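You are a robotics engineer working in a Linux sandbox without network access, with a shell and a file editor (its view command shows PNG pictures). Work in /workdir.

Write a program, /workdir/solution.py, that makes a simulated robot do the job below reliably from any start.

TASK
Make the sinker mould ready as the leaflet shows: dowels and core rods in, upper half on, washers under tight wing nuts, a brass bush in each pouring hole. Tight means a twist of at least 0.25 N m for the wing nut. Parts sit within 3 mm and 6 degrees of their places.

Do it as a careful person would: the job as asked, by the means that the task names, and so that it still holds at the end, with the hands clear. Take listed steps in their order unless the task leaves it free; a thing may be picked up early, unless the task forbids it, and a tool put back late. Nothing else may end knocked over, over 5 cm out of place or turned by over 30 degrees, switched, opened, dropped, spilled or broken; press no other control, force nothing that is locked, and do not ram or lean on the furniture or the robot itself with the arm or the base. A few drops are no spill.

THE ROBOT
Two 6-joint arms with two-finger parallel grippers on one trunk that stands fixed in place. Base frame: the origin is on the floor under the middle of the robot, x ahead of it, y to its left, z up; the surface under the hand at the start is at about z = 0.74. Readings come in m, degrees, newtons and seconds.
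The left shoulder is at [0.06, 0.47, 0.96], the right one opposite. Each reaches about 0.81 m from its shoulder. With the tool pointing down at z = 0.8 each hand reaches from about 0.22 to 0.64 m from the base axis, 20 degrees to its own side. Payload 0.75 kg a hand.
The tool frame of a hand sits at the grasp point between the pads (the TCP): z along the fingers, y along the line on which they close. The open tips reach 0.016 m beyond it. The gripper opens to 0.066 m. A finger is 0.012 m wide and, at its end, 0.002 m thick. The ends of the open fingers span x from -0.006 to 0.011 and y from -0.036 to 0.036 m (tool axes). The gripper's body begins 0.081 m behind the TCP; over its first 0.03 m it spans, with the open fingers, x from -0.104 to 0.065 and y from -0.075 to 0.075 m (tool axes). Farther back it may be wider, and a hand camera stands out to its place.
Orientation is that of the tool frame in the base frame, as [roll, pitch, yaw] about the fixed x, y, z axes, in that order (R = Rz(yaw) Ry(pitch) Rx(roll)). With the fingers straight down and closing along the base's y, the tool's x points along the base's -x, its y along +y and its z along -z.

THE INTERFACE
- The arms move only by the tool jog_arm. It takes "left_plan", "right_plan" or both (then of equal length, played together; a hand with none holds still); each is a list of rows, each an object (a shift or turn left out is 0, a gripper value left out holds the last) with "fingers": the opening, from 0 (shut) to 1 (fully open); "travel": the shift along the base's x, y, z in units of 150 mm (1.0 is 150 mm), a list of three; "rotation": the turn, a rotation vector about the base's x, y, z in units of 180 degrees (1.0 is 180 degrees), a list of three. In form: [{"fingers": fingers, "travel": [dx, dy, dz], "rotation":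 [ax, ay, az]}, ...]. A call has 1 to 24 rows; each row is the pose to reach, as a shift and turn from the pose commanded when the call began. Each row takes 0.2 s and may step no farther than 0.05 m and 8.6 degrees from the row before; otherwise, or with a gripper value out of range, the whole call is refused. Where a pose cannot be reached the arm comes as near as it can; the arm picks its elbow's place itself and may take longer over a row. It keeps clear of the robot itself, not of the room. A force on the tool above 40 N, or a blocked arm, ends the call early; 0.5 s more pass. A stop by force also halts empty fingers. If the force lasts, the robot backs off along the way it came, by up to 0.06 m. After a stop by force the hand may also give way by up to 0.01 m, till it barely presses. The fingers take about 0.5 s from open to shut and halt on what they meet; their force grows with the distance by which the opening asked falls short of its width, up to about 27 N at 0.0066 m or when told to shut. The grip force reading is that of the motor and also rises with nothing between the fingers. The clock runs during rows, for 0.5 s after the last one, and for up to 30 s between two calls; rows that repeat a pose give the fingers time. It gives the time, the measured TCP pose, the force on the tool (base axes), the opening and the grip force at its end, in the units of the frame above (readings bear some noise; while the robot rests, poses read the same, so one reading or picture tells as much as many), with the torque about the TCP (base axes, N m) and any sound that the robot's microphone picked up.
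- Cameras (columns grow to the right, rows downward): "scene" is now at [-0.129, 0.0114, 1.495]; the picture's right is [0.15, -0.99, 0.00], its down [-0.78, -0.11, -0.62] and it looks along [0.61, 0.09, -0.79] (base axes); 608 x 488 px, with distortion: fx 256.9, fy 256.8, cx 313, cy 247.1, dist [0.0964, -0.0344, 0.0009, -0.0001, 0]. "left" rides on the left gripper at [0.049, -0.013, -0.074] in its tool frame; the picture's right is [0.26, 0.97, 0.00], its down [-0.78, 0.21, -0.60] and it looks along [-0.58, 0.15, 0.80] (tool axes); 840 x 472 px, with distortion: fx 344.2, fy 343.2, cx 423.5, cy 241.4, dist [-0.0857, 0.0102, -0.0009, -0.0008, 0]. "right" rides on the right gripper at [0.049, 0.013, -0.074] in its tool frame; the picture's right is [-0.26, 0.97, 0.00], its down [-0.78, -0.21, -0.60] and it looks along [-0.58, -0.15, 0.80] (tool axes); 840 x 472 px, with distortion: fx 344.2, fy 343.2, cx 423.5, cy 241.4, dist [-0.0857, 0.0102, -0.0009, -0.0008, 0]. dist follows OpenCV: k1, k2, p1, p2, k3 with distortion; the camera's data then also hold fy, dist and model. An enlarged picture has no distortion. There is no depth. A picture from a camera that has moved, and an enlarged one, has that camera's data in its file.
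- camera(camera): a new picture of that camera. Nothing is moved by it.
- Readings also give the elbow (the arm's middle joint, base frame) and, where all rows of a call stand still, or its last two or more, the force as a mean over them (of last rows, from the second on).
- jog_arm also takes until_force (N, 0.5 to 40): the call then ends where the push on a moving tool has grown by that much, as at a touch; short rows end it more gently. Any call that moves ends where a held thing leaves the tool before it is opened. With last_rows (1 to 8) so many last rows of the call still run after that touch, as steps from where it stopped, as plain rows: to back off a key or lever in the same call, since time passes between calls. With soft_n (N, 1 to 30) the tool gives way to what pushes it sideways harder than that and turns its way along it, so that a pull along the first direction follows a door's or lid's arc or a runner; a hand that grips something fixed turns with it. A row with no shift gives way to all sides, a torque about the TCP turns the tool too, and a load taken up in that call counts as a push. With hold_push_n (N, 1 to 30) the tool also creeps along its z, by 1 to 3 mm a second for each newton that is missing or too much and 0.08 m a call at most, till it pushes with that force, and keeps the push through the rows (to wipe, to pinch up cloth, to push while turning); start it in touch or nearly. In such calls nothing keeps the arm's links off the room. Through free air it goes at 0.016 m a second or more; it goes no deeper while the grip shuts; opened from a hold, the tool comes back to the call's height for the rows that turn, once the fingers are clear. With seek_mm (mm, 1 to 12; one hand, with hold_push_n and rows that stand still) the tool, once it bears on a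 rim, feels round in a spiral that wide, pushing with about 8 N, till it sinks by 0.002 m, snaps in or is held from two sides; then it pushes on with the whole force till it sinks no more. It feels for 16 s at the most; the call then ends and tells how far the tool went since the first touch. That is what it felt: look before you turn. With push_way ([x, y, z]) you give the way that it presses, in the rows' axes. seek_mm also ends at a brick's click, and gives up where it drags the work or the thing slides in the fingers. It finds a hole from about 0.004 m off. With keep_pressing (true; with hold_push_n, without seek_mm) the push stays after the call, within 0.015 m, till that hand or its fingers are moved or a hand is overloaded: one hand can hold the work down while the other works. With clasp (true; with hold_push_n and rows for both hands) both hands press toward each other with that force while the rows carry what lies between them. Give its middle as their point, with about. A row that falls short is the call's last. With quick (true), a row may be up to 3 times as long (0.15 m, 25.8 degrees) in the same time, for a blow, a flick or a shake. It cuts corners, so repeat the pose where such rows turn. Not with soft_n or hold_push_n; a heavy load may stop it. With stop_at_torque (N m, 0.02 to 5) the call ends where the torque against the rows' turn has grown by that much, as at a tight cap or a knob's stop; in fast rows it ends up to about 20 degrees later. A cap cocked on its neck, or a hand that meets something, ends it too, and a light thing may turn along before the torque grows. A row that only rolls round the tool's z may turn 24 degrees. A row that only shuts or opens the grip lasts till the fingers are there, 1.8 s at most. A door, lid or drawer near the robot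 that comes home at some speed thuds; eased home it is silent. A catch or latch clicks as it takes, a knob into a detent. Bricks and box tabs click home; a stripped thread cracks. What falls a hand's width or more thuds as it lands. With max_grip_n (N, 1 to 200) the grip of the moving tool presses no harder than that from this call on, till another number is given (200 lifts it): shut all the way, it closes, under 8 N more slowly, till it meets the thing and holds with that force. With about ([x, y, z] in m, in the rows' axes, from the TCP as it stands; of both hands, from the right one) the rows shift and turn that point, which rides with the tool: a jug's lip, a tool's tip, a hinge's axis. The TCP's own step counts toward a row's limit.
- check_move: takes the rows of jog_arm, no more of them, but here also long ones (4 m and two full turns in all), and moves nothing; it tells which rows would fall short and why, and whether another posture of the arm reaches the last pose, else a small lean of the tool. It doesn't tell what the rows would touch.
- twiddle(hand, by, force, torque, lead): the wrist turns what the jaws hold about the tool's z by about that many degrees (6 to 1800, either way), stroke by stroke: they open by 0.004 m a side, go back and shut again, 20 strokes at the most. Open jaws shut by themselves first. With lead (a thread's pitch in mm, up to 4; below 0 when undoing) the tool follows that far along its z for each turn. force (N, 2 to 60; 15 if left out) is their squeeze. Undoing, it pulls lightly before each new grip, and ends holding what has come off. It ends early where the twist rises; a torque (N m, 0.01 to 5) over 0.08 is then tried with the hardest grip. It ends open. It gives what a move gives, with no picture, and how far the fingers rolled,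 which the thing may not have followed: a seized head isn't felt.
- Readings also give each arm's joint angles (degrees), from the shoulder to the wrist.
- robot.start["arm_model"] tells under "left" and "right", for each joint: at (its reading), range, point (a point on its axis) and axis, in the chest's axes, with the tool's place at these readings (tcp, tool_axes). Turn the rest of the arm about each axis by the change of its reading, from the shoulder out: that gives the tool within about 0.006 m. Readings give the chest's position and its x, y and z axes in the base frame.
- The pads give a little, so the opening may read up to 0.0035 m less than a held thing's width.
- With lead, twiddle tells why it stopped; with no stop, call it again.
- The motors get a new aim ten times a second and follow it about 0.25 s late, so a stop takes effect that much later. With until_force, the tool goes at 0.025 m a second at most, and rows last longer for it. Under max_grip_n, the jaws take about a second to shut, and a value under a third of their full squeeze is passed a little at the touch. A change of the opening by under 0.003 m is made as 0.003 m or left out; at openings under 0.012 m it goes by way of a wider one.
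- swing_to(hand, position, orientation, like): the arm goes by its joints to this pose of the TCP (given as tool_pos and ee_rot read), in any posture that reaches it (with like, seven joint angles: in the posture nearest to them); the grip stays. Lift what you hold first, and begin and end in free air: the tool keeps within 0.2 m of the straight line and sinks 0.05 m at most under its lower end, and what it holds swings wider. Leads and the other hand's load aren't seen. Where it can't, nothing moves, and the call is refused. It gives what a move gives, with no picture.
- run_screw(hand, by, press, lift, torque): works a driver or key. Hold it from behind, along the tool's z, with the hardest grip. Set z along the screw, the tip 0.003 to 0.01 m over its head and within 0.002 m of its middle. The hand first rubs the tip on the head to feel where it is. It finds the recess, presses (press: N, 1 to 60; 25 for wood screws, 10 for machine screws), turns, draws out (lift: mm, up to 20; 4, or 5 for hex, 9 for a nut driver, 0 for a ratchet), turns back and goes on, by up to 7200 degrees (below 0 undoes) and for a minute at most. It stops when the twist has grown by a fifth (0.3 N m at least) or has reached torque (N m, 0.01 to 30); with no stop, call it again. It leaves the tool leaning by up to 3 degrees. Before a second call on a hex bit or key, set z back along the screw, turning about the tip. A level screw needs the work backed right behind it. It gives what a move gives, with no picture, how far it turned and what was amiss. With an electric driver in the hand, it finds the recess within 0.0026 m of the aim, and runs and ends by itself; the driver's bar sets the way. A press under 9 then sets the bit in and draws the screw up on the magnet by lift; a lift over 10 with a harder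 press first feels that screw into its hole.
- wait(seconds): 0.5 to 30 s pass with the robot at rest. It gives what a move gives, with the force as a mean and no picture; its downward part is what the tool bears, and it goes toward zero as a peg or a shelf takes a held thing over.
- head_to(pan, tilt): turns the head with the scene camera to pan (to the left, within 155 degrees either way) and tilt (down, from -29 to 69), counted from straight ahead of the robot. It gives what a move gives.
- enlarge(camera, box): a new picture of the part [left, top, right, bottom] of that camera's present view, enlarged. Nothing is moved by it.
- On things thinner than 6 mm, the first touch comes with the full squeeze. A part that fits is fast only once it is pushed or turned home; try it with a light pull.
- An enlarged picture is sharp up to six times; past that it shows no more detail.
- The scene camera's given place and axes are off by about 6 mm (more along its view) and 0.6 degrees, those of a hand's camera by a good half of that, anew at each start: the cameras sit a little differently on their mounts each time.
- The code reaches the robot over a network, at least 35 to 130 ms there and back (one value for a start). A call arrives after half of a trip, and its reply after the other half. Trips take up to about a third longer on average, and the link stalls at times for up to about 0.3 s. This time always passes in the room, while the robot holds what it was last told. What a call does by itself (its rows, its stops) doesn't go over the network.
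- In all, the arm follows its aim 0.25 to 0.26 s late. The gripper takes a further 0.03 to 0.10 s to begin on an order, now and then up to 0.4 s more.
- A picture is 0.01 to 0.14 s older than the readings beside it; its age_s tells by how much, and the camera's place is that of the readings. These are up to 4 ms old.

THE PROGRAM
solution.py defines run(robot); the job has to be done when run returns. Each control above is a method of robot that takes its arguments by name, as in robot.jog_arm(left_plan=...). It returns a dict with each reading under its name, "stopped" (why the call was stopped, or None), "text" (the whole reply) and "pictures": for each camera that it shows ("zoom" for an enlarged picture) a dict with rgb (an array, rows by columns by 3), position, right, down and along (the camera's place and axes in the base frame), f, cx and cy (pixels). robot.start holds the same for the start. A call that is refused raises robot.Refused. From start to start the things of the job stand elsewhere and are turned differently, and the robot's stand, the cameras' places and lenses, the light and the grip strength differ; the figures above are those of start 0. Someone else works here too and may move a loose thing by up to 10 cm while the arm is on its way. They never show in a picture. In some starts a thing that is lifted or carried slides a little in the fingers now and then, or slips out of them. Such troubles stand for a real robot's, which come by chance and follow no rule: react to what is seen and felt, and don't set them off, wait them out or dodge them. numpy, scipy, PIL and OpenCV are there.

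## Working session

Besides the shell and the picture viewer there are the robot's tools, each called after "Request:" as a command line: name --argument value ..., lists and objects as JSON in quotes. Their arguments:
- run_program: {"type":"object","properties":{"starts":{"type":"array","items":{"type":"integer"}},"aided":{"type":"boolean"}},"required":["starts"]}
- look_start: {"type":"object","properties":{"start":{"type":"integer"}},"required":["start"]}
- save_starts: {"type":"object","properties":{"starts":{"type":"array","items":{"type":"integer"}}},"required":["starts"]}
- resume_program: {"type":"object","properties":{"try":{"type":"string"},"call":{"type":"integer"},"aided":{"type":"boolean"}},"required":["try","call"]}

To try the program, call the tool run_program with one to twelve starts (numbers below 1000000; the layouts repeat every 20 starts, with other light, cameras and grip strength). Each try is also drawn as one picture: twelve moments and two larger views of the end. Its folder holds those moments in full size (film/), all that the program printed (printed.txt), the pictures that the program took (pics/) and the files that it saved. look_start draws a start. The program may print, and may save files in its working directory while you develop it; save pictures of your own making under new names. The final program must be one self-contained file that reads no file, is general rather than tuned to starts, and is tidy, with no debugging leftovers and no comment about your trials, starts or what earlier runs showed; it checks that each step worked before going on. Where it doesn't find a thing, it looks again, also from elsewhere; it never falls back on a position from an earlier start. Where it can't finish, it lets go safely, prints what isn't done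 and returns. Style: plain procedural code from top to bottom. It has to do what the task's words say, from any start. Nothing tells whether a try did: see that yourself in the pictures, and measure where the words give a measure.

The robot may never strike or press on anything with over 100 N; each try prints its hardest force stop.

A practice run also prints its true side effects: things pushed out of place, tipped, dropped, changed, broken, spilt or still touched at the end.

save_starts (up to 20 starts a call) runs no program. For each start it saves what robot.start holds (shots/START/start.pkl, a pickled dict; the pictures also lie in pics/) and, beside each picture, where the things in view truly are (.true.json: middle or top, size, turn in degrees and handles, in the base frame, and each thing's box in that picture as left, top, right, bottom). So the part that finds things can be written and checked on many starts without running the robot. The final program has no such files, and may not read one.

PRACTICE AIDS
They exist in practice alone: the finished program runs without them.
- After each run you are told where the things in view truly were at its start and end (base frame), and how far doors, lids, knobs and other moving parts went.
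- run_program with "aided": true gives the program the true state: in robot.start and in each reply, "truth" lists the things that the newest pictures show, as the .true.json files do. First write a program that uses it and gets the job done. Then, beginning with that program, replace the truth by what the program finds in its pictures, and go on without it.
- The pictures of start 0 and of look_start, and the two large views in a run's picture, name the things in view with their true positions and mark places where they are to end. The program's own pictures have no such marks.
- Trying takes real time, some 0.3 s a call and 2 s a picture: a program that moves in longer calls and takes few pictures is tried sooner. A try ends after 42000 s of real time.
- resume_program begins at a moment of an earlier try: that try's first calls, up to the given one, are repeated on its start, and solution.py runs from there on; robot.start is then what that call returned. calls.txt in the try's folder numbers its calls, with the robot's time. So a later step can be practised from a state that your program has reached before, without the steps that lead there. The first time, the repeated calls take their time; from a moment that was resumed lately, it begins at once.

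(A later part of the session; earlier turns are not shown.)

```bash
cd /workdir; cat src/p5_find.py
```

```text
# ---------------------------------------------------------------- finding things

# Hues as the logarithms of red and blue over green, counted from the bench's own green.
COLOURS = ("bench", "wood", "dim", "grey", "dark", "orange", "brass", "gaudy", "taken")
BENCH, WOOD, DIM, GREY, DARK, TAKEN = 0, 1, 2, 3, 4, 8
HUES = {"bench": [(0, 0)], "wood": [(0.38, -0.18), (0.43, -0.28)], "grey": [(0.13, 0.07), (0.22, 0.11)],
        "orange": [(0.6, -0.4), (0.72, -0.65)], "brass": [(0.3, -0.7), (0.47, -0.68), (0.6, -1), (0.7, -1.5)],
        "gaudy": [(1.2, 0), (-0.4, 0.7)]}
# How well each colour of a pixel speaks for a face of the given colour. Dim is shadow, or metal that mirrors the ground.
LIKENESS = {"wood": (-1, 1, 0, -0.3, -0.2, 0, 0, 0, 0),
            "grey": (-1, -0.6, 0.25, 1, 0.3, -1, -1, 0, -0.5),
            "dark": (-1, -1, 0.35, 0.1, 1, -1, -1, -1, -0.5),
            "orange": (-1, -0.7, -0.5, -1, -0.5, 1, -0.3, 0, -0.5),
            "brass": (-1, -0.8, -0.4, -1, -0.2, -0.2, 1, -1, -0.5),
            "red": (0, 0, 0, -3, 0, 0, 0, 8, 0)}
# The ways a thing may lie, as its turn about x in degrees.
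RESTS = {"rod": (90,), "bush": (0, 180, 90, 40), "dowel": (0, 90), "nut": (90, 0, 180)}


def colours_of(job, view):
    """The index in COLOURS of each pixel."""
    if view.colours is None:
        logs = np.log(view.smooth + 4)
        if view.camera not in job.green:
            few = logs[::8, ::8].reshape(-1, 3)
            few = few[few[:, 1] > 3.7]
            redness = few[:, 0] - few[:, 1]
            job.green[view.camera] = np.median(few[redness < np.percentile(redness, 8) + 0.06], 0)
        logs -= job.green[view.camera]
        red, blue = logs[..., 0] - logs[..., 1], logs[..., 2] - logs[..., 1]
        nearest, view.colours = np.full(red.shape, np.inf, np.float32), np.zeros(red.shape, np.uint8)
        for name, hues in HUES.items():
            for r, b in hues:
                distance = (red - r) ** 2 + (blue - b) ** 2
                view.colours[distance < nearest] = COLOURS.index(name)
                nearest = np.minimum(nearest, distance)
        stride = 4 if view.camera == "scene" else 8
        few = cv2.medianBlur(view.smooth[::stride, ::stride, 1].astype(np.uint8), 17)
        shade = np.log((view.smooth[..., 1] + 4) / (cv2.resize(few, tuple(view.size)) + np.float32(4)))
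        ground, level = view.colours <= WOOD, logs[..., 1]
        view.colours[ground & (shade < -0.28)] = DIM
        view.colours[ground & (shade < -0.7) & (level < -0.7) | (view.colours == GREY) & (level < -0.45)] = DARK
    return view.colours


def paint(canvas, pixels, value):
    cv2.fillConvexPoly(canvas, cv2.convexHull(np.round(pixels * 16).astype(np.int32)), value, shift=4)


def blank(view, canvas, form, T, value):
    """Paints over a form in a picture of the view's size."""
    for solid in form.solids:
        pixels, depth = project(view, apply(T, solid["corners"]))
        if depth.min() > 0.005:
            paint(canvas, pixels, value)


def faces_of(form):
    return list(dict.fromkeys(solid["colour"] for solid in form.solids if solid["colour"]))


def silhouette(view, form, T, stride):
    """A mask for each of the form's colours and one for a ring round it, and their corner in the thinned picture."""
    pixels = project(view, apply(T, form.corners))[0] / stride
    corner = np.floor(pixels.min(0)).astype(int) - 4
    canvas = np.zeros(np.ceil(pixels.max(0) - corner + 5).astype(int)[::-1], np.uint8)
    faces = faces_of(form)
    for solid in form.solids:
        if solid["colour"]:
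            paint(canvas, project(view, apply(T, solid["corners"]))[0] / stride - corner, faces.index(solid["colour"]) + 1)
    ring = cv2.dilate(canvas, np.ones((9, 9))) > cv2.dilate(canvas, np.ones((3, 3))) * 9
    return np.dstack([canvas == i + 1 for i in range(len(faces))] + [ring]).astype(np.float32), corner


def likeness_table(form):
    """For each colour of a pixel, what it counts in each mask of a silhouette."""
    rows = [LIKENESS[face] for face in faces_of(form)]
    return np.array(rows + [-1.0 * (np.array(rows[0]) == 1)], np.float32).T


def cut(image, corner, size, fill):
    return cv2.warpAffine(image, np.c_[np.eye(2), -corner], tuple(size), flags=cv2.INTER_NEAREST, borderValue=fill)


def colour_match(job, view, form, T, blockers):
    """How well the colours of what is in sight of a form are right, from -1 to 1."""
    if project(view, apply(T, form.corners))[1].min() < 0.02:
        return 0
    masks, corner = silhouette(view, form, T, 1)
    size = np.array(masks.shape[1::-1])
    window = Record(T=view.T, f=view.f, centre=view.centre - corner)
    patch = cut(colours_of(job, view), corner, size, 255)
    for other, place, _ in blockers:
        if other in (FORMS["finger -"], FORMS["finger +"]):
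            blank(window, patch, other, place, 255)
    seen = patch < 255
    return (masks[seen][:, :-1] * likeness_table(form)[patch[seen], :-1]).sum() / (masks[seen][:, :-1].sum() + 20)


def borne_out(job, view, kind, found, blockers):
    if found.support < 0.42:
        return False
    return kind not in PARTS or kind in LARGE or colour_match(job, view, FORMS[kind], found.T, blockers) > 0.2


def point_at(view, pixel, height):
    """The point of a pixel's ray at the given height."""
    ray = view.T[:3, :3] @ np.r_[(pixel - view.centre) / view.f, 1]
    return view.T[:3, 3] + ray * (height - view.T[2, 3]) / min(ray[2], -0.05)


def floor_under(job, point):
    """The height of the bench, of a board or of the closed mould at a point."""
    for thing in known(job, "nut board", "rod board", "mould"):
        top = FORMS[thing.kind].solids[-2 if thing.kind == "mould" else 0]["corners"]
        local = apply(inverse(thing.T), point)[:2]
        if (local > top.min(0)[:2]).all() and (local < top.max(0)[:2]).all():
            return TABLE + top[:, 2].max()
    return TABLE


def settle(job, nut):
    """A nut shows its distance badly; one that is seen about standing or lying on the ground is taken to do so."""
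    up, slot = nut.T[:3, 2], np.eye(len(job.P))[nut.slot]
    stands = up[2] > 0.7
    rest = pose(nut.T[:3, 3], turn(np.cross(up, EZ if stands else unit(up * [1, 1, 0]))) @ nut.T[:3, :3])
    rest[2, 3] = floor_under(job, nut.T[:3, 3]) + (10 if stands else 7.8) * MM
    d, tilting = gap(rest, nut.T), unit(np.cross(up, EZ))
    if abs(d[2]) < 4 * MM and np.linalg.norm(d[3:]) < 10 * DEG:
        H = np.diag([0, 0, 1 / (0.3 * MM) ** 2, 0, 0, 0])
        H[3:, 3:] = (np.diag([1, 1, 0]) if stands else np.outer(tilting, tilting)) / DEG ** 2
        learn(job, slot, job.P[nut.slot, nut.slot], H, H @ d)


def standing(job, view, kind, pixel, R):
    """The pose with the turn R and its origin on the ray of a pixel at which a thing stands on bench or board."""
    height = -(FORMS[kind].corners @ R[2]).min()
    floor = TABLE if kind in FITTINGS else floor_under(job, point_at(view, pixel, TABLE + BOARD_TOP * MM + height))
    return pose(point_at(view, pixel, floor + height), R)


def guesses(job, view, colours, kind, pixel):
    """The poses near a pixel that explain the colours best, each unlike the others, with their scores."""
    form, table = FORMS[kind], likeness_table(FORMS[kind])
    radius = form.radius * view.f / project(view, point_at(view, pixel, TABLE + 0.02))[1]
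    stride = max(1, round(radius / 28))
    at, found = np.round(pixel / stride).astype(int), []
    colours = np.ascontiguousarray(colours[::stride, ::stride])
    for rest in RESTS.get(kind, (0,)):
        count = 1 if kind in ROUND and rest % 180 == 0 else min(72, int(1600 * form.radius))
        for yaw in np.arange(count) * 2 * np.pi / count:
            R = (spin(2, yaw) @ spin(0, rest * DEG))[:3, :3]
            masks, corner = silhouette(view, form, standing(job, view, kind, pixel, R), stride)
            size = np.array(masks.shape[1::-1])
            scores = cv2.matchTemplate(table[cut(colours, at - size + 1, 2 * size - 1, TAKEN)], masks, cv2.TM_CCORR)
            _, score, _, shift = cv2.minMaxLoc(scores * masks[::-1, ::-1].max(-1))
            T = standing(job, view, kind, pixel + (at - size + 1 + shift - corner) * stride, R)
            found.append((score, score / masks[..., :-1].sum(), T))
    kept = []
    found.sort(key=lambda guess: -guess[0])
    for score, share, T in found:
        if share > 0.15 and score > 0.6 * found[0][0]:
            if all(np.linalg.norm(gap(T, other)[3:]) > 0.6 for _, other in kept):
                kept.append((score, T))
    return [(score / kept[0][0], T) for score, T in kept[:5]]


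def first_doubt(view, kind, T):
    """What is open about a guess: mostly how high along its ray it lies and how it leans."""
    if kind in FITTINGS:
        return doubt(np.array([6, 6, 0.01]), np.array([0.01, 0.01, 3]))
    ray = unit(T[:3, 3] - view.T[:3, 3])
    spread = doubt(*{"upper": (4, np.array([5, 5, 3])), "rod": (2, np.array([12, 12, 5]))}.get(kind, (1.5, 8)))
    spread[:3, :3] += np.outer(ray, ray) * (6 * MM) ** 2
    if kind == "rod":
        spread = lever(apply(T, [0, 0, -29 * MM]), T[:3, 3]) @ spread @ lever(apply(T, [0, 0, -29 * MM]), T[:3, 3]).T
    return spread


def best_guess(job, view, colours, thing, pixel):
    """The best fit of a thing near a pixel, or None."""
    form, blockers, fits = FORMS[thing.kind], blockers_for(job, view, thing), []
    for share, T in guesses(job, view, colours, thing.kind, pixel):
        spread = first_doubt(view, thing.kind, T)
        found = fit(view, form, T, spread, blockers)
        if found:
            found.match = colour_match(job, view, form, found.T, blockers)
            found.worth = found.support + 0.5 * share + 0.3 * found.match - 0.005 * found.d @ np.linalg.solve(spread, found.d)
            found.ground = ground_share(view, colours, form, found.T)
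            found.kind, found.guess, found.spread = thing.kind, T, spread
            fits.append(found)
    return max(fits, key=lambda found: found.worth, default=None)


def take_guess(job, view, thing, found):
    """Enters a fresh find in the filter, tied to the camera that saw it."""
    believe(job, thing, found.guess, found.spread)
    M = -relative_sway(job, view, thing)
    M[:, thing.slot] = 0
    M[[2, 3, 4] if thing.kind in FITTINGS else [2]] = 0
    job.P[thing.slot] += M @ job.P
    job.P[:, thing.slot] += job.P @ M.T
    sight(job, view, thing, found.d)


def free_colours(job, view, besides=None):
    """The colours of a view with the fingers and the known things but the boards painted over."""
    colours = colours_of(job, view).copy()
    taken = np.zeros_like(colours)
    for thing in known(job) + (fingers_of(job, view.camera) if view.camera in HANDS else []):
        if thing is not besides and "board" not in thing.kind and (not thing.hand or thing.hand == view.camera):
            blank(view, taken, FORMS[thing.kind], place_of(job, thing), 1)
    colours[cv2.dilate(taken, np.ones((3, 3))) > 0] = TAKEN
    return colours


def blobs(job, view, colours, kind, count):
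    """The pixels where the colour of a kind stands out most from bench and boards, at about its size."""
    form = FORMS[kind]
    size = min(form.solids[0]["radius"], np.sort(np.ptp(form.solids[0]["corners"], axis=0))[1] * 0.8)
    size *= 0.6 * view.f / project(view, point_at(view, view.size / 2, TABLE))[1]
    stride = max(1, int(size / 3))

    def mean(image, width):
        small = cv2.blur(image.astype(np.float32), (stride, stride))[::stride, ::stride]
        return cv2.GaussianBlur(small, (0, 0), width * size / stride)

    key = np.maximum(likeness_table(form)[:, :2 if kind == "base" else 1].max(1), 0)[colours]
    level = mean(key, 1) - mean(key, 2.5)
    ground = mean(colours <= DIM, 2.5) / (mean(colours != TAKEN, 2.5) - mean(key == 1, 2.5) * (kind in ("rod", "upper")) + 0.01)
    peaks = np.argwhere((level == cv2.dilate(level, np.ones((7, 7)))) & (level > 0.06) & (ground > (0.65 if kind == "rod" else 0.45)))
    pixels = []
    for peak in peaks[np.argsort(-level[tuple(peaks.T)])]:
        pixel = peak[::-1] * float(stride)
        x, y, _ = point_at(view, pixel, TABLE + 0.01)
        if job.front - 0.005 < x < 0.74 and abs(y) < 0.68 and all(np.linalg.norm(pixel - other) > (3.5 if kind == "rod" else 2) * size for other in pixels):
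            pixels.append(pixel)
    return pixels[:count]


def ground_share(view, colours, form, T):
    """The share of bench and board in the picture just round a form."""
    masks, corner = silhouette(view, form, T, 2)
    patch = cut(colours[::2, ::2], corner, masks.shape[1::-1], TAKEN)[masks[..., -1] > 0]
    return (patch <= DIM).sum() / ((patch != TAKEN).sum() + 1)


def convincing(found):
    return found.support > 0.45 and found.match > 0.25 and found.ground > 0.5


def discover(job, view):
    """Finds in a view the things whose place is not known, large ones first."""
    for kinds in (("base",), ("nut board", "rod board"), ("upper",), ("rod", "bush"), ("washer", "nut", "dowel")):
        missing = {kind: [thing for thing in job.things if thing.kind == kind and thing.T is None] for kind in kinds}
        aim_view(job, view)
        colours = free_colours(job, view)
        fits = [best_guess(job, view, colours, things[0], pixel) for kind, things in missing.items() if things
                for pixel in blobs(job, view, colours, kind, len(things) + (2 if kind in FITTINGS else 7))]
        for found in sorted(filter(None, fits), key=lambda found: -found.support - 0.3 * found.match):
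            apart = 0.1 if found.kind in FITTINGS else 0.015
            others = [thing.T for thing in known(job, *kinds) if not thing.hand]
            alone = all(np.linalg.norm(found.T[:3, 3] - T[:3, 3]) > apart for T in others)
            if missing[found.kind] and alone and convincing(found):
                take_guess(job, view, missing[found.kind].pop(), found)


def identify(job, view, thing):
    """Settles from a close view how a part lies at or near its believed place; tells whether it is there."""
    aim_view(job, view)
    colours, place = free_colours(job, view, thing), thing.T[:3, 3]
    pixels = [project(view, place)[0]] + blobs(job, view, colours, thing.kind, 2)
    fits = [best_guess(job, view, colours, thing, pixel) for pixel in pixels
            if np.linalg.norm(point_at(view, pixel, place[2]) - place) < 0.06]
    fits = [found for found in fits if found and convincing(found)]
    if fits:
        take_guess(job, view, thing, max(fits, key=lambda found: found.worth - 3 * np.linalg.norm(found.T[:3, 3] - place)))
    return bool(fits)


def scene_picture(job, point):
    """The sharpest picture that the scene camera gives round a point."""
    middle = project(job.wide, np.array(point))[0]
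    return job.robot.enlarge(camera="scene", box=[*(middle - (51, 41)), *(middle + (51, 41))])["pictures"]["zoom"]


def glance(job, point):
    """The scene camera's view of a point with the hands where they are."""
    view = make_view(scene_picture(job, point), "scene")
    for hand in HANDS:
        view.screens.append((FORMS["gripper"], tool_of(job, hand), 0))
        view.screens += [(FORMS[finger.kind], place_of(job, finger), 2 * MM) for finger in fingers_of(job, hand)]
    return view


def scene_view(job):
    """Joins enlarged pictures of the scene camera into one sharp view of the whole bench."""
    plain = job.robot.camera(camera="scene")["pictures"]["scene"]
    wide = job.wide = Record(T=camera_pose(plain), f=plain["f"], centre=np.array([plain["cx"], plain["cy"]]))
    tiles = [scene_picture(job, (x, y, TABLE)) for x in (0.37, 0.6) for y in (0.52, 0.26, 0, -0.26, -0.52)]
    f = tiles[-1]["f"]
    frame = project(wide, np.array([(0.21, 0.7, TABLE), (0.21, -0.7, TABLE), (0.85, 0, TABLE)]))[0]
    frame = (frame - wide.centre) * f / wide.f
    centre = -frame.min(0)
    image = np.zeros((*np.ptp(frame, axis=0).astype(int)[::-1], 3), np.uint8)
    for tile in [plain] + tiles:
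        k = f / tile["f"]
        warp = np.c_[k * np.eye(2), centre - k * np.array([tile["cx"], tile["cy"]])]
        cv2.warpAffine(tile["rgb"], warp, image.shape[1::-1], image, cv2.INTER_LINEAR, cv2.BORDER_TRANSPARENT)
    return make_view(dict(plain, rgb=image, f=f, cx=centre[0], cy=centre[1]), "scene")
```

```bash
cd /workdir; cat src/p6_plan.py
```

```text
# ---------------------------------------------------------------- room and grips

CELL, MAP_CORNER, MAP_SIZE = 2 * MM, np.array([0.1, -0.8]), np.array([400, 826])
MAP_POINTS = np.stack(np.meshgrid(*[np.arange(n) * CELL for n in MAP_SIZE], indexing="ij"), -1) + MAP_CORNER
FULL_OPENING = 66 * MM
PLAYS = np.array([10, 7, 4.5]) * MM
LEEWAY = 3 * MM
TIP = np.array([3.1, 0, 16.7]) * MM
WORKING_REACH = 0.592
# The upper front edge of the robot's own plinth, as x and z.
PLINTH_CORNER = np.array([0.168, 0.822])
SET_DOWN_COST = 5


def cells_of(points):
    x, y = (np.clip(((points[..., i] - MAP_CORNER[i]) / CELL + 0.5).astype(int), 0, MAP_SIZE[i] - 1) for i in (0, 1))
    return x * MAP_SIZE[1] + y


def disc(radius):
    return cv2.getStructuringElement(cv2.MORPH_ELLIPSE, (2 * radius + 1, 2 * radius + 1))


def front_edge(job, view):
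    """How far ahead the bench begins."""
    aim_view(job, view)
    rows = MAP_POINTS[55:200, 160:640:8]
    green = sample(colours_of(job, view), project(view, np.dstack([rows, 0 * rows[..., 0] + TABLE]))[0].round()) == BENCH
    return rows[np.argmax(green.mean(1) > 0.4), 0, 0]


def chart_clutter(job, view):
    """Maps the height of whatever large stands on the bench and is no part of the job, taken to be as deep as high."""
    colours = colours_of(job, view)
    foreign = ((colours == WOOD) | (colours > DIM)).astype(np.uint8)
    for thing in known(job):
        blank(view, foreign, FORMS[thing.kind], place_of(job, thing), 0)
    foreign = cv2.morphologyEx(cv2.morphologyEx(foreign, cv2.MORPH_CLOSE, disc(1)), cv2.MORPH_OPEN, disc(12))
    points = MAP_POINTS[::2, ::2]
    covered, heights = points[..., 0] > job.front + 0.01, np.full(points.shape[:2], TABLE, np.float32)
    for level in np.arange(0, 0.7, 0.014):
        covered &= sample(foreign, project(view, np.dstack([points, 0 * heights + TABLE + level]))[0].round()) > 0
        heights += covered * 0.55 * 0.014
    heights = cv2.morphologyEx(heights, cv2.MORPH_CLOSE, np.ones((1, 21)))
    job.clutter = cv2.resize(heights, tuple(MAP_SIZE[::-1]), interpolation=cv2.INTER_NEAREST)
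    job.clutter[MAP_POINTS[..., 0] < job.front] = TABLE - 2 * MM


def relief(job, things):
    """The height of the clutter and of the given things over each cell."""
    heights = job.clutter.copy()
    for thing in things:
        for solid in FORMS[thing.kind].solids:
            corners = apply(thing.T, solid["corners"])[:, :2] - MAP_CORNER
            window = tuple(slice(max(0, int(a / CELL)), int(b / CELL) + 2) for a, b in zip(corners.min(0), corners.max(0)))
            normals = solid["normals"] @ thing.T[:3, :3].T
            room = solid["offsets"] + normals @ thing.T[:3, 3] - MAP_POINTS[window] @ normals[:, :2].T
            room += 0.6 * MM * np.linalg.norm(normals[:, :2], axis=1)
            up = normals[:, 2] > -1e-6
            top = (room[..., up] / np.maximum(normals[up, 2], 1e-6)).min(-1)
            bottom = (room[..., ~up] / normals[~up, 2]).max(-1)
            heights[window] = np.maximum(heights[window], np.where(top > bottom, top, 0))
    return heights


def room_of(job, *besides):
    """The relief of all that is not held, as it is and widened for finger tips, fingers and the gripper's body."""
    heights = relief(job, [thing for thing in known(job) if not thing.hand and thing not in besides])
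    return Record(plain=heights, **{name: cv2.dilate(heights, disc(radius)).ravel()
                                    for name, radius in (("tips", 1), ("fingers", 2), ("body", 5))})


def hand_points(opening):
    """Points on the finger tips, on the rest of the fingers and on the gripper's body, in the tool's axes."""
    def slices(levels, count):
        return np.array([(x, side * (opening / MM / 2 + y), z) for z in levels for side in (-1, 1)
                         for x in np.linspace(-1.75 - 0.38 * (16.7 - z), 8.1 + 0.26 * (16.7 - z), count)
                         for y in (0.1 * (16.7 - z), 1.7 + 0.41 * (16.7 - z))]) * MM

    body = [(x, y, z) for x, z in ((-17, -72), (19, -72), (-25, -100), (30, -100)) for y in range(-78, 79, 26)]
    body += [(x, y, z) for x, z in ((55, -71), (66, -82), (36, -85), (-104, -95), (-114, -120), (-84, -105), (-40, -87))
             for y in (-21, 0, 21)]
    body += [(x, y, -190) for x in (-40, 40) for y in (-40, 40)]
    return slices((16.7, 12, 7, 1), 3), slices((-6, -15, -25, -36, -48), 4), np.array(body) * MM


def headroom(heights, T, points):
    """How far the lowest of some points, carried by each of the poses T, stays over a relief."""
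    moved = points.astype(np.float32) @ T[:, :3, :3].astype(np.float32).transpose(0, 2, 1) + T[:, None, :3, 3].astype(np.float32)
    return (moved[..., 2] - heights[cells_of(moved)]).min(1)


def tip_room(heights, T, width, play):
    """How far the finger tips stay over a relief while they shut on a part from play beyond its width."""
    return headroom(heights, T, np.vstack([hand_points(width + play)[0], hand_points(width)[0]]))


def crowding(room, T, width):
    """What it costs to grip something of this width at the poses T; infinite where the hand has no room."""
    _, fingers, body = hand_points(width + PLAYS[0])
    space = headroom(room.body, T, body) / MM
    cost = np.where(space < 3, np.inf, np.maximum(12 - space, 0) / 4.5)
    free = np.flatnonzero(cost < np.inf)
    T = T[free]
    edge = np.vstack([hand_points(width + play)[0][:12] for play in (0, PLAYS[-1])])
    space = headroom(room.fingers, T, fingers) / MM
    cost[free] += np.where((space < -2) | (headroom(room.plain.ravel(), T, edge) < -LEEWAY), np.inf, np.maximum(3 - space, 0))
    for heights, play, weight in ((room.tips, PLAYS[-1], 4), (room.tips, PLAYS[0], 1.5), (room.body, PLAYS[0], 0.4)):
        cost[free] += weight * np.clip((MM - tip_room(heights, T, width, play)) / (6 * MM), 0, 1)
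    return cost


def plinth_room(T):
    """How much room the gripper has at the poses T before the robot takes it to meet its own plinth."""
    body = T[:, :3] @ np.array([(-0.006, 0, -0.073, 1), (-0.032, 0, -0.104, 1)]).T
    return np.linalg.norm(np.maximum(body[:, ::2] - PLINTH_CORNER[:, None], 0), axis=1).min(1) - 0.095


def strain(job, hand, T):
    """What the arm's posture costs with the tool at the poses T; infinite where it is out of reach."""
    q, reach = readings_for(job, hand, T)
    spare = np.minimum(q - JOINT_LOW, JOINT_HIGH - q)
    cost = (np.maximum(reach - 0.54, 0) / 0.035) ** 2 + (np.arccos(np.clip(-T[:, 2, 2], -1, 1)) / (32 * DEG)) ** 2
    cost += (T[:, 2, 1] / 0.2) ** 2 + (np.maximum(35 * DEG - spare[:, 4], 0) / (20 * DEG)) ** 2 + 0.1 * np.abs(q[:, 5])
    return np.where((plinth_room(T) > 0) & (reach < WORKING_REACH) & (spare > 6 * DEG).all(1), cost, np.inf)


def make_grip(T, width, bite, seats=False, roll=24):
    """A pinch of the origin of T, with the tips bite millimetres past it and the jaws up to roll degrees off level."""
    return Record(T=T @ DOWN @ pose(bite * MM * EZ - TIP), width=width * MM, seats=seats, roll=roll * DEG)


def grips_across(height, heading, width, bite, widest=180, seats=True):
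    """Grips at a height on a part's axis that lean from it by up to widest degrees."""
    return [make_grip(pose(height * MM * EZ) @ spin(2, heading * DEG) @ spin(1, lean * DEG), width, bite, seats)
            for lean in range(-widest, widest + (widest < 180), 5)]


def grips_along(height, width, bite, headings=(0,), roll=24):
    """Grips of a part by its ends."""
    return [make_grip(pose(height * MM * EZ) @ spin(2, heading * DEG) @ spin(0, side * DEG), width, bite, roll=roll)
            for heading in headings for side in (-90, 90)]


HUB_GRIP = make_grip(pose(np.array([-1.6, 0, -5.3]) * MM), 15.3, 1.5, seats=True)
GRIPS = {"dowel": grips_across(9, 0, 9.7, 1.5) + grips_along(0, 30, 2.5),
         "rod": grips_across(-27, 0, 12.2, 2.5) + grips_across(-4, 0, 3.6, 2, seats=False)[::2],
         "bush": grips_across(4, 0, 21.6, 2.5) + grips_along(0, 22.2, 3),
         "washer": grips_across(0, 0, 21.8, 0.7, 35),
         "upper": grips_across(2.5, 0, 52, 1.5, 30) + grips_across(2.5, 180, 52, 1.5, 30),
         "nut": ([HUB_GRIP] + grips_across(-5.3, 0, 15.3, 1.5, 35, seats=False)
                 + grips_along(-5.3, 9.4, 0.5, range(-30, 31, 15), roll=65))}
# The turns about its axis that leave a part as it was.
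ALIKE = {kind: spin(2, np.arange(0, 360, step) * DEG)
         for kind, step in dict(dowel=10, bush=10, washer=10, rod=90, nut=180, upper=360).items()}
# A rod that lies rolled a little may be pinched askew.
ASKEW = dict(ALIKE, rod=(ALIKE["rod"][:, None] @ spin(2, np.array([0, -10, 10, -20, 20]) * DEG)).reshape(-1, 4, 4))


def grip_costs(job, room, places, turns, grips):
    """For each place of a part, each hand and each grip: the cost at the best of some turns, and that turn."""
    parts = np.array(places)[:, None] @ turns
    costs = np.full((len(places), 2, len(grips), len(turns)), np.inf)
    for g, grip in enumerate(grips):
        upward = parts[:, :, 2, :3] @ grip.T[:3, :3]
        place, turned = np.nonzero((upward[..., 2] < -np.cos(max(grip.roll, 58 * DEG)))
                                   & (np.abs(upward[..., 1]) < np.sin(grip.roll)))
        T = parts[place, turned] @ grip.T
        cost = np.array([strain(job, hand, T) for hand in HANDS])
        some = np.flatnonzero(cost.min(0) < np.inf)
        if len(some):
            cost[:, some] += crowding(room, T[some], grip.width)
        costs[place, :, g, turned] = cost.T
    return costs.min(-1), costs.argmin(-1)


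def parking_places(job, room, kind, barred=None):
    """Poses in which a part can be set down on flat free ground, clear of the barred cells."""
    form, places, dice = FORMS[kind], [], job.dice
    high = cv2.dilate(room.plain if barred is None else room.plain + barred, disc(5)).ravel()
    low = cv2.erode(room.plain, disc(2)).ravel()
    spots = MAP_POINTS[::5, ::5].reshape(-1, 2)
    far = np.array([np.linalg.norm(spots - SHOULDER[hand][:2], axis=1) for hand in HANDS])
    spots = spots[np.argsort(far.max(0) + dice.uniform(0, 0.25, len(spots)) + (far.min(0) > 0.6) + (spots[:, 0] < job.front + 0.04))]
    for rest in dict(rod=(90,), upper=(0,), washer=(0,)).get(kind, (0, 90)):
        yaws = [0] if kind in ROUND and not rest else np.arange(0, 360, 30)
        for yaw in yaws:
            T = spin(2, yaw * DEG) @ spin(0, rest * DEG)
            steps = [np.linspace(a, b, int((b - a) / (6 * MM)) + 2) for a, b in zip(form.corners.min(0), form.corners.max(0))]
            foot = np.unique(apply(T, np.stack(np.meshgrid(*steps), -1).reshape(-1, 3))[:, :2].round(4), axis=0)
            cells = cells_of(spots[:1500, None] + foot)
            floor = low[cells].min(1)
            flat = np.flatnonzero((high[cells].max(1) < floor + MM) & (np.abs(floor - TABLE - 6 * MM) < 7 * MM))
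            flat = np.r_[flat[:12], dice.permutation(flat[12:])[:12]] if len(yaws) > 1 else flat[:400:3]
            places += [pose([*spots[i], floor[i] - apply(T, form.corners)[:, 2].min()]) @ T for i in flat]
    return places


def tipping_places(job):
    """Poses on the mould from which a nut falls upright, and those it falls into.

    A nut on its side can only be held by its end faces, and the hand has to roll far to raise it: that takes a high place.
    """
    upright = [job.base.T @ pose(np.array([x, BLOCK_Y, UPPER_TOP + 10]) * MM) @ spin(2, yaw * DEG)
               for x in (-51, -17, 17, 51) for yaw in range(0, 360, 15)]
    edge = pose(np.array([0, -7.75, -10]) * MM)
    ways = (edge @ spin(0, 30 * DEG) @ inverse(edge), np.eye(4))
    return ([T @ way @ spin(2, turned * DEG) for T in upright for turned in range(-30, 31, 15)] for way in ways)


def plan_route(job, kind, seats, barred=None):
    """The places on the way of a part, what is left to do from each, and what each grip costs from then on.

    Without seats, the way ends at any parking place.
    """
    room = room_of(job)
    places = seats + parking_places(job, room, kind, barred)
    if not places:
        raise Trouble(f"no free place for a {kind}")
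    put = grip_costs(job, room, places, ALIKE[kind], GRIPS[kind])[0]
    put[:len(seats), :, [not grip.seats for grip in GRIPS[kind]]] = np.inf
    rests, take = places, put
    if kind == "nut" and seats:
        tipped, fallen = tipping_places(job)
        put = np.vstack([put, grip_costs(job, room, tipped, ALIKE[kind], GRIPS[kind])[0]])
        take = np.vstack([take, grip_costs(job, room, fallen, ALIKE[kind], GRIPS[kind])[0]])
        places, rests = places + tipped, rests + fallen
    left = np.where(np.arange(len(places)) < (len(seats) or len(places)), 0, np.inf)
    for _ in range(5):
        onward = (put + left[:, None, None]).min(0)
        left = np.minimum(left, (take + onward).min((1, 2)) + SET_DOWN_COST)
    return Record(places=places, rests=rests, seats=len(seats), left=left, onward=onward)


def best_move(job, thing, route):
    """The hand and grip with which a part is best picked up for a route."""
    costs, turns = grip_costs(job, room_of(job, thing), [thing.T], ASKEW[thing.kind], GRIPS[thing.kind])
    total = costs[0] + route.onward
    at = np.unravel_index(total.argmin(), total.shape)
    return Record(thing=thing, cost=total[at], effort=costs[0][at], hand=HANDS[at[0]], grip=GRIPS[thing.kind][at[1]],
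                  turn=ASKEW[thing.kind][turns[0][at]])


def best_place(job, move, route):
    """Where on its route a part is best put, as it now sits in the hand: the place's index and the part's turn."""
    held = Record(T=inverse(move.thing.T), width=move.grip.width, roll=move.grip.roll)
    costs, turns = grip_costs(job, room_of(job), route.places, ALIKE[move.thing.kind], [held])
    side = HANDS.index(move.hand)
    total = costs[:, side, 0] + route.left
    total[:route.seats] += 0 if move.grip.seats else np.inf
    if total.min() == np.inf:
        raise Trouble(f"no way to put the {move.thing.kind} down")
    return total.argmin(), ALIKE[move.thing.kind][turns[total.argmin(), side, 0]]


# ---------------------------------------------------------------- bringing the mould within reach

DRAG_X = 103 * MM
TRAIL = 0.27


def on_base(states, x, y):
    """Where a point of the base (metres) lies for states given as x, y and yaw."""
    c, s = np.cos(states[..., 2]), np.sin(states[..., 2])
    return np.stack([states[..., 0] + c * x - s * y, states[..., 1] + s * x + c * y], -1)


def awkwardness(job, states):
    """How hard the mould is to work on: above all, a hand has to stand upright over each stud."""
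    def far(hand, x):
        return np.linalg.norm(on_base(states, x * MM, BLOCK_Y * MM) - SHOULDER[hand][:2], axis=-1)

    cost = sum((np.maximum(np.minimum(far("left", x), far("right", x)) - 0.55, 0) / 0.012) ** 2 for x in STUD_X)
    cost += (np.maximum(job.front - plate_outline(states)[..., 0].min(-1), 0) / 0.015) ** 2
    cost += sum((np.maximum(far("left", x) - 0.57, 0) / 0.06) ** 2 for x in CAVITY_X[::2])
    return cost + sum((np.maximum(far("right", x) - 0.57, 0) / 0.08) ** 2 for x in (DOWEL_X[0], 0, 0, DOWEL_X[1]))


def drag_grips(end):
    """Tool poses in the base's axes with the fingers on the sides of its block, at one of its ends."""
    return np.array([pose([end * DRAG_X, BLOCK_Y * MM, (17 + abs(roll) / 6) * MM]) @ spin(0, roll * DEG)
                     @ spin(1, lean * DEG) @ spin(2, flip) @ DOWN @ pose(-TIP)
                     for roll in (0, -11, 11) for lean in range(-40, 41, 10) for flip in (0, np.pi)])


def plate_outline(states):
    x, y = np.linspace(-0.13, 0.13, 14), np.linspace(-0.055, 0.055, 7)
    return on_base(states[..., None, :], np.r_[x, x, 0 * y - 0.13, 0 * y + 0.13], np.r_[0 * x - 0.055, 0 * x + 0.055, y, y])


def free_distance(heights):
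    return cv2.distanceTransform((heights < TABLE + MM).astype(np.uint8), cv2.DIST_L2, 3).ravel() * CELL


def pulled(state, end, shifts):
    """The states that the base passes through when one end is led along each of some shifts, in centimetre steps."""
    held, yaw, trace = on_base(state, end * DRAG_X, BLOCK_Y * MM), np.full(len(shifts), state[2]), []
    for step in range(1, 17):
        yaw = yaw + end * (np.cos(yaw) * shifts[:, 1] - np.sin(yaw) * shifts[:, 0]) / TRAIL
        trace.append(np.c_[on_base(np.c_[held + step * shifts, yaw], -end * DRAG_X, -BLOCK_Y * MM), yaw])
    return np.array(trace)


def plan_drags(job):
    """The strokes that bring the base, drawn like a trailer by one end or the other, to a better place."""
    others = [thing for thing in known(job) if thing is not job.base]
    fixed = free_distance(relief(job, [thing for thing in others if thing.kind in FITTINGS]))
    loose, room = free_distance(relief(job, others)), room_of(job)
    start = np.r_[job.base.T[:2, 3], yaw_of(job.base.T)]
    least = min(7 * MM, fixed[cells_of(plate_outline(start))].min())
    shifts = 0.01 * np.c_[np.cos(np.arange(24) * np.pi / 12), np.sin(np.arange(24) * np.pi / 12)]
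    grips = {end: drag_grips(end) for end in (-1, 1)}
    beam, best = [(0, start, [])], (awkwardness(job, start), [])
    for depth in range(6):
        ahead = []
        for (spent, state, strokes), end, hand in product(beam, grips, HANDS):
            tools = pose([*state[:2], TABLE]) @ spin(2, state[2]) @ grips[end]
            effort = strain(job, hand, tools) + (0 if depth else crowding(room, tools, FULL_OPENING - PLAYS[-1]))
            if effort.min() == np.inf:
                continue
            grip, trace = grips[end][effort.argmin()], pulled(state, end, shifts)
            rim, wrist = plate_outline(trace), on_base(trace, *apply(grip, -WRIST_TO_TCP * EZ)[:2])
            barred = (fixed[cells_of(rim)].min(-1) < least) | (rim[..., 0].min(-1) < job.front - 0.045)
            barred |= np.linalg.norm(wrist - SHOULDER[hand][:2], axis=-1) > WORKING_REACH
            cost = np.cumsum(np.where(barred, np.inf, 0.02) + 0.4 * (loose[cells_of(rim)].min(-1) < least), 0)
            cost += spent + 0.8 + 0.15 * effort.min()
            ahead += [(cost[step, i], trace[step, i], strokes, hand, end, grip, trace[:step + 1, i])
                      for step, i in np.argwhere(cost < np.inf) if step]
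        if not ahead:
            break
        states = np.array([way[1] for way in ahead])
        worth = np.array([way[0] for way in ahead]) + awkwardness(job, states)
        order = np.argsort(worth)
        order = order[np.sort(np.unique(np.round(states[order] / [0.02, 0.02, 0.12]), axis=0, return_index=True)[1])]
        beam = [(spent, state, strokes + [Record(hand=hand, end=end, grip=grip, states=trace)])
                for spent, state, strokes, hand, end, grip, trace in (ahead[i] for i in order[:60])]
        best = min(best, (worth[order[0]], beam[0][2]), key=lambda way: way[0])
    return best[1]
```

```bash
cd /workdir; cat src/p7_move.py src/p9_job.py
```

```text
# ---------------------------------------------------------------- moving

PARKED = {hand: pose([0.25, SHOULDER[hand][1], 1.05]) @ DOWN for hand in HANDS}


def take_reply(job, hand, reply):
    arm = job.arms[hand]
    note_readings(job, reply)
    if reply["stopped"] or "out of reach" in reply["text"]:
        arm.aim, arm.astray = arm.q, True
        raise Trouble(f"the {hand} arm stopped: {reply['stopped'] or 'out of reach'}")


def send(job, hand, aims, opening=None, **options):
    """Commands the joint angles in aims one after the other."""
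    arm = job.arms[hand]
    start, poses = chain(hand, arm.aim)[0], []
    for a, b in zip([arm.aim] + aims, aims):
        count = 1
        while True:
            path = [chain(hand, a + (b - a) * i / count)[0] for i in range(count + 1)]
            steps = np.array([gap(*pair) for pair in zip(path[1:], path)])
            excess = max(np.linalg.norm(steps[:, :3], axis=1).max() / 0.04, np.linalg.norm(steps[:, 3:], axis=1).max() / 0.146)
            if excess <= 1:
                break
            count = int(count * excess) + 1
        poses += path[1:]
    grip = {}
    if opening is not None:
        arm.asked = min(opening, FULL_OPENING)
        grip["fingers"] = arm.asked / FULL_OPENING
    while poses:
        steps = [gap(T, start) for T in poses[:20]]
        rows = [dict(travel=list(d[:3] / 0.15), rotation=list(d[3:] / np.pi), **grip) for d in steps]
        take_reply(job, hand, job.robot.jog_arm(**{hand + "_plan": rows}, **options))
        start, poses = poses[len(steps) - 1], poses[20:]
    arm.aim = aims[-1]


def swing(job, hand, aim):
    """Commands joint angles directly, after which the commanded pose is known for sure."""
    arm, T = job.arms[hand], chain(hand, aim)[0]
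    angles = Rotation.from_matrix(T[:3, :3]).as_euler("xyz", degrees=True)
    like = np.insert(aim / DEG * ([1] * 6 if hand == "right" else [-1, 1, 1, -1, 1, -1]), 2, 0)
    take_reply(job, hand, job.robot.swing_to(hand=hand, position=list(T[:3, 3]), orientation=list(angles), like=list(like)))
    arm.aim, arm.astray = aim, False


def aim_for(arm, hand, q, last):
    """The command under which the joints come from the readings last to rest at q, for all their sag and friction."""
    arm.way = np.where(np.abs(q - last) > 0.02 * DEG, np.sign(q - last), arm.way)
    return q + yielding(hand, q, arm.load) + arm.way * FRICTION_LAG


def follow(job, hand, path, rest=0, **options):
    """Goes through a list of joint readings; a joint that turns back has its slack taken up first."""
    arm = job.arms[hand]
    before = arm.way
    aims = [aim_for(arm, hand, path[0], arm.q)]
    if (arm.way != before)[1:3].any():
        aims.insert(0, arm.q + yielding(hand, arm.q, arm.load) + 0.7 * arm.way * FRICTION_LAG)
    aims += [aim_for(arm, hand, q, last) for q, last in zip(path[1:], path)]
    send(job, hand, aims + aims[-1:] * rest, **options)


def creep(job, hand, T, point=TIP):
    """Makes a short move that brings a point of the tool exactly to its place.

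    The shoulder sticks too much for that, so it stays as it is and the tool leans a little instead.
    """
    arm, q = job.arms[hand], solve(job, hand, T)
    stay = arm.q[1] - q[1]
    if abs(stay) < 2 * DEG:
        tool, points, axes = chain(hand, q)
        effect = np.vstack([np.cross(axes, apply(tool, point) - points).T / 0.01, axes.T])
        q += np.insert(np.linalg.lstsq(np.delete(effect, 1, 1), -stay * effect[:, 1], rcond=None)[0], 1, stay)
        arm.way[1] = 0
    swing(job, hand, aim_for(arm, hand, q, arm.q))


def line_to(job, hand, T, pace):
    """The joint readings along the straight way to T, about pace apart."""
    start = tool_of(job, hand)
    d = gap(T, start)
    count = int(max(np.linalg.norm(d[:3]) / pace, np.linalg.norm(d[3:]) / (6 * DEG))) + 1
    return [readings_for(job, hand, nudge(start, d * i / count))[0] for i in range(1, count)] + [solve(job, hand, T)]


def glide(job, hand, T, pace=10 * MM, **options):
    follow(job, hand, line_to(job, hand, T, pace), **options)


def set_jaws(job, hand, opening):
    send(job, hand, [job.arms[hand].aim], opening)


def is_rolled(T):
    return abs(T[2, 1]) > 0.6


def lifted(job, hand, T, height):
    """T raised along the fingers' faces, and drawn toward the shoulder as far as the reach demands."""
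    T = pose(height * (EZ if is_rolled(T) else unit(EZ - T[2, 1] * T[:3, 1]))) @ T
    excess = readings_for(job, hand, T)[1] - LONGEST_REACH + 2 * MM
    return pose(max(excess, 0) * unit(SHOULDER[hand] - apply(T, -WRIST_TO_TCP * EZ))) @ T


def route_to(job, hand, q):
    """Joint readings that lead to q, over whatever stands in the way."""
    arm, heights = job.arms[hand], room_of(job).body
    points = np.vstack(hand_points(FULL_OPENING) + hand_points(0)[:1])
    if arm.held:
        points = np.vstack([points, apply(arm.held.T, FORMS[arm.held.kind].point[::5])])
    ends, routes = [tool_of(job, hand), tool_of(job, hand, q)], []
    for floor in TABLE + np.array([0, 0.07, 0.1, 0.13, 0.17, 0.22, 0.3]):
        rises = [max(0, floor - apply(T, points)[:, 2].min()) for T in ends]
        corners = [readings_for(job, hand, lifted(job, hand, T, rise))[0] for T, rise in zip(ends, rises)]
        corners = [arm.q] + [np.clip(corner, JOINT_LOW, JOINT_HIGH) for corner in corners] + [q]
        poses = np.array([tool_of(job, hand, a + (b - a) * share) for a, b, count in zip(corners, corners[1:], (4, 30, 4))
                          for share in np.linspace(0, 1, count)])
        space, wanted = headroom(heights, poses, points), 0.022
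        for T, there in zip(ends, space[[0, -1]]):
            away = np.linalg.norm((poses - T)[:, :2] @ np.array([[0.05, 0], [0, 0.05], [0, 0], [1, 1]]), axis=1).max(-1)
            wanted = np.minimum(wanted, there - 3 * MM + 0.5 * away)
        routes.append((min(0, (space - wanted).min(), plinth_room(poses).min() + 5 * MM), corners[1:]))
        if routes[-1][0] == 0:
            break
    return max(routes, key=lambda way: way[0])[1]


def regain(job, hand):
    """After a stop, lifts the hand and gives it a known command again."""
    arm = job.arms[hand]
    if arm.astray:
        arm.aim, arm.way = arm.q, np.zeros(6)
        T = tool_of(job, hand)
        glide(job, hand, lifted(job, hand, T, np.clip(TABLE + 0.2 - T[2, 3], 0.001, 0.09)))
        swing(job, hand, aim_for(arm, hand, arm.q, arm.q))


def go(job, hand, q, opening=None):
    regain(job, hand)
    arm, path = job.arms[hand], []
    for corner in route_to(job, hand, q):
        if np.abs(corner - (path[-1] if path else arm.q)).max() > 0.3 * DEG:
            path.append(corner)
    arm.parked = False
    follow(job, hand, path or [q], rest=1, opening=opening)


def park(job, hand):
    if not job.arms[hand].parked:
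        go(job, hand, joints_for(hand, PARKED[hand])[0])
        job.arms[hand].parked = True


def travel(job, hand, T, opening=None):
    """Takes a hand to a pose in free air, with the other one out of the way."""
    q = solve(job, hand, T)
    park(job, HANDS[1 - HANDS.index(hand)])
    go(job, hand, q, opening)


# ---------------------------------------------------------------- the job

def new_job(robot):
    job = Record(robot=robot, arms={}, things=[], green={}, front=0.22, error=np.zeros(FIRST_THING),
                 clutter=np.full(MAP_SIZE, TABLE, np.float32), dice=np.random.default_rng(0))
    for kind in FITTINGS[:3] + tuple(kind for kind, count in PARTS.items() for _ in range(count)):
        first = FIRST_THING + 6 * len(job.things)
        job.things.append(Record(kind=kind, T=None, hand=None, seat=None, sure=False, slot=slice(first, first + 6)))
    job.base = job.things[0]
    job.P = np.zeros((job.things[-1].slot.stop,) * 2)
    job.P[SCENE, SCENE] = doubt(6, 0.55)
    for hand in HANDS:
        read = read_pose(robot.start, hand)
        job.arms[hand] = Record(read=read, mount=inverse(read) @ camera_pose(robot.start["pictures"][hand]),
                                held=None, load=0, asked=FULL_OPENING, astray=True, parked=False)
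        job.P[ZEROS[hand], ZEROS[hand]] = np.diag(np.array([0.8, 0.4, 0.4, 2.6, 2.6, 2.6]) * DEG) ** 2
        job.P[STAND[hand], STAND[hand]] = doubt(np.array([9, 3, 2]), np.array([0.3, 0.4, 0.05]))
        job.P[LOCAL[hand], LOCAL[hand]] = LOCAL_DOUBT
        job.P[MOUNT[hand], MOUNT[hand]] = doubt(np.array([3, 3.2, 4.5]), 0.3)
    note_readings(job, robot.start)
    return job



def calibrate(job):
    """Shows each hand's camera the bench from several sides, which tells how the arm differs from its readings."""
    for hand, side in zip(HANDS, (1, -1)):
        for i, (x, y, yaw, lean) in enumerate(((0.36, 0.13, -140, 0), (0.4, 0.1, -70, -20), (0.42, 0.3, -20, -30),
                                               (0.42, 0.35, 50, 15), (0.4, 0.2, 100, 0))):
            travel(job, hand, pose([x, side * y, TABLE + 0.16]) @ spin(2, side * yaw * DEG) @ spin(1, lean * DEG) @ DOWN)
            look(job, hand, rough=i < 3)


def view_from_above(job, point, distance=0.075):
    """Takes the hand that has the easiest way there over a point, and gives its view."""
    poses = np.array([pose(point) @ spin(2, yaw * DEG) @ spin(1, lean * DEG) @ DOWN @ pose(-distance * EZ)
                      for yaw in range(0, 360, 15) for lean in range(-30, 41, 10)])
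    cost = np.array([strain(job, hand, poses) + 0.5 * np.abs(readings_for(job, hand, poses)[0] - job.arms[hand].q).max(1)
                     for hand in HANDS]) + 3 * crowding(room_of(job), poses, FULL_OPENING)
    if cost.min() == np.inf:
        raise Trouble("no hand gets there to look")
    side, best = np.unravel_index(cost.argmin(), cost.shape)
    travel(job, HANDS[side], poses[best], FULL_OPENING)
    return look(job, HANDS[side])


def inspect(job, thing):
    view = view_from_above(job, thing.T[:3, 3])
    thing.sure = bool(sight(job, view, thing)) if thing.kind == "upper" else identify(job, view, thing)
    if thing.sure:
        sight(job, job.scene, thing)


def move_part(job, things, seats, barred=None):
    """Takes one of some parts a step toward one of the seats, or to a parking place if there are none."""
    kind = things[0].kind
    route = plan_route(job, kind, [job.base.T @ seat for seat in seats], barred)
    move = min((best_move(job, thing, route) for thing in things), key=lambda move: move.cost)
    if move.cost == np.inf:
        raise Trouble(f"no grip for a {kind}")
    move = pick_up(job, move, route)
    index, turned = best_place(job, move, route)
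    if index >= len(seats):
        set_down(job, move.hand, route.places[index] @ turned, route.rests[index] @ turned)
        return
    if kind == "nut":
        screw_on(job, move.hand, seats[index])
    else:
        insert(job, move.hand, seats[index] @ turned)
        axes = both(job.base.T[:3, :3])
        let_go(job, move.hand, job.base.T @ seats[index] @ turned, axes @ SEAT_PLAY[kind] @ axes.T)
    if not move.thing.sure or not is_seated(job, move.thing, seats[index]):
        raise Trouble(f"the {kind} does not sit right")
    move.thing.seat = inverse(job.base.T) @ move.thing.T
    if kind == "upper":
        move.thing.T, job.base.kind = None, "mould"


def free_seats(job, kind):
    taken = [thing.seat for thing in job.things if thing.kind == kind and thing.seat is not None]
    return [seat for seat in SEATS[kind] if all(np.linalg.norm(gap(seat, other)[:3]) > 0.01 for other in taken)]


def fit_kind(job, kind):
    while True:
        loose = [thing for thing in known(job, kind) if thing.seat is None]
        if not loose:
            break
        for thing in loose:
            if not thing.sure:
                inspect(job, thing)
        move_part(job, loose, free_seats(job, kind))


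def bring_mould_near(job):
    for _ in range(10):
        strokes = plan_drags(job)
        if not strokes:
            break
        drag(job, strokes[0])
```

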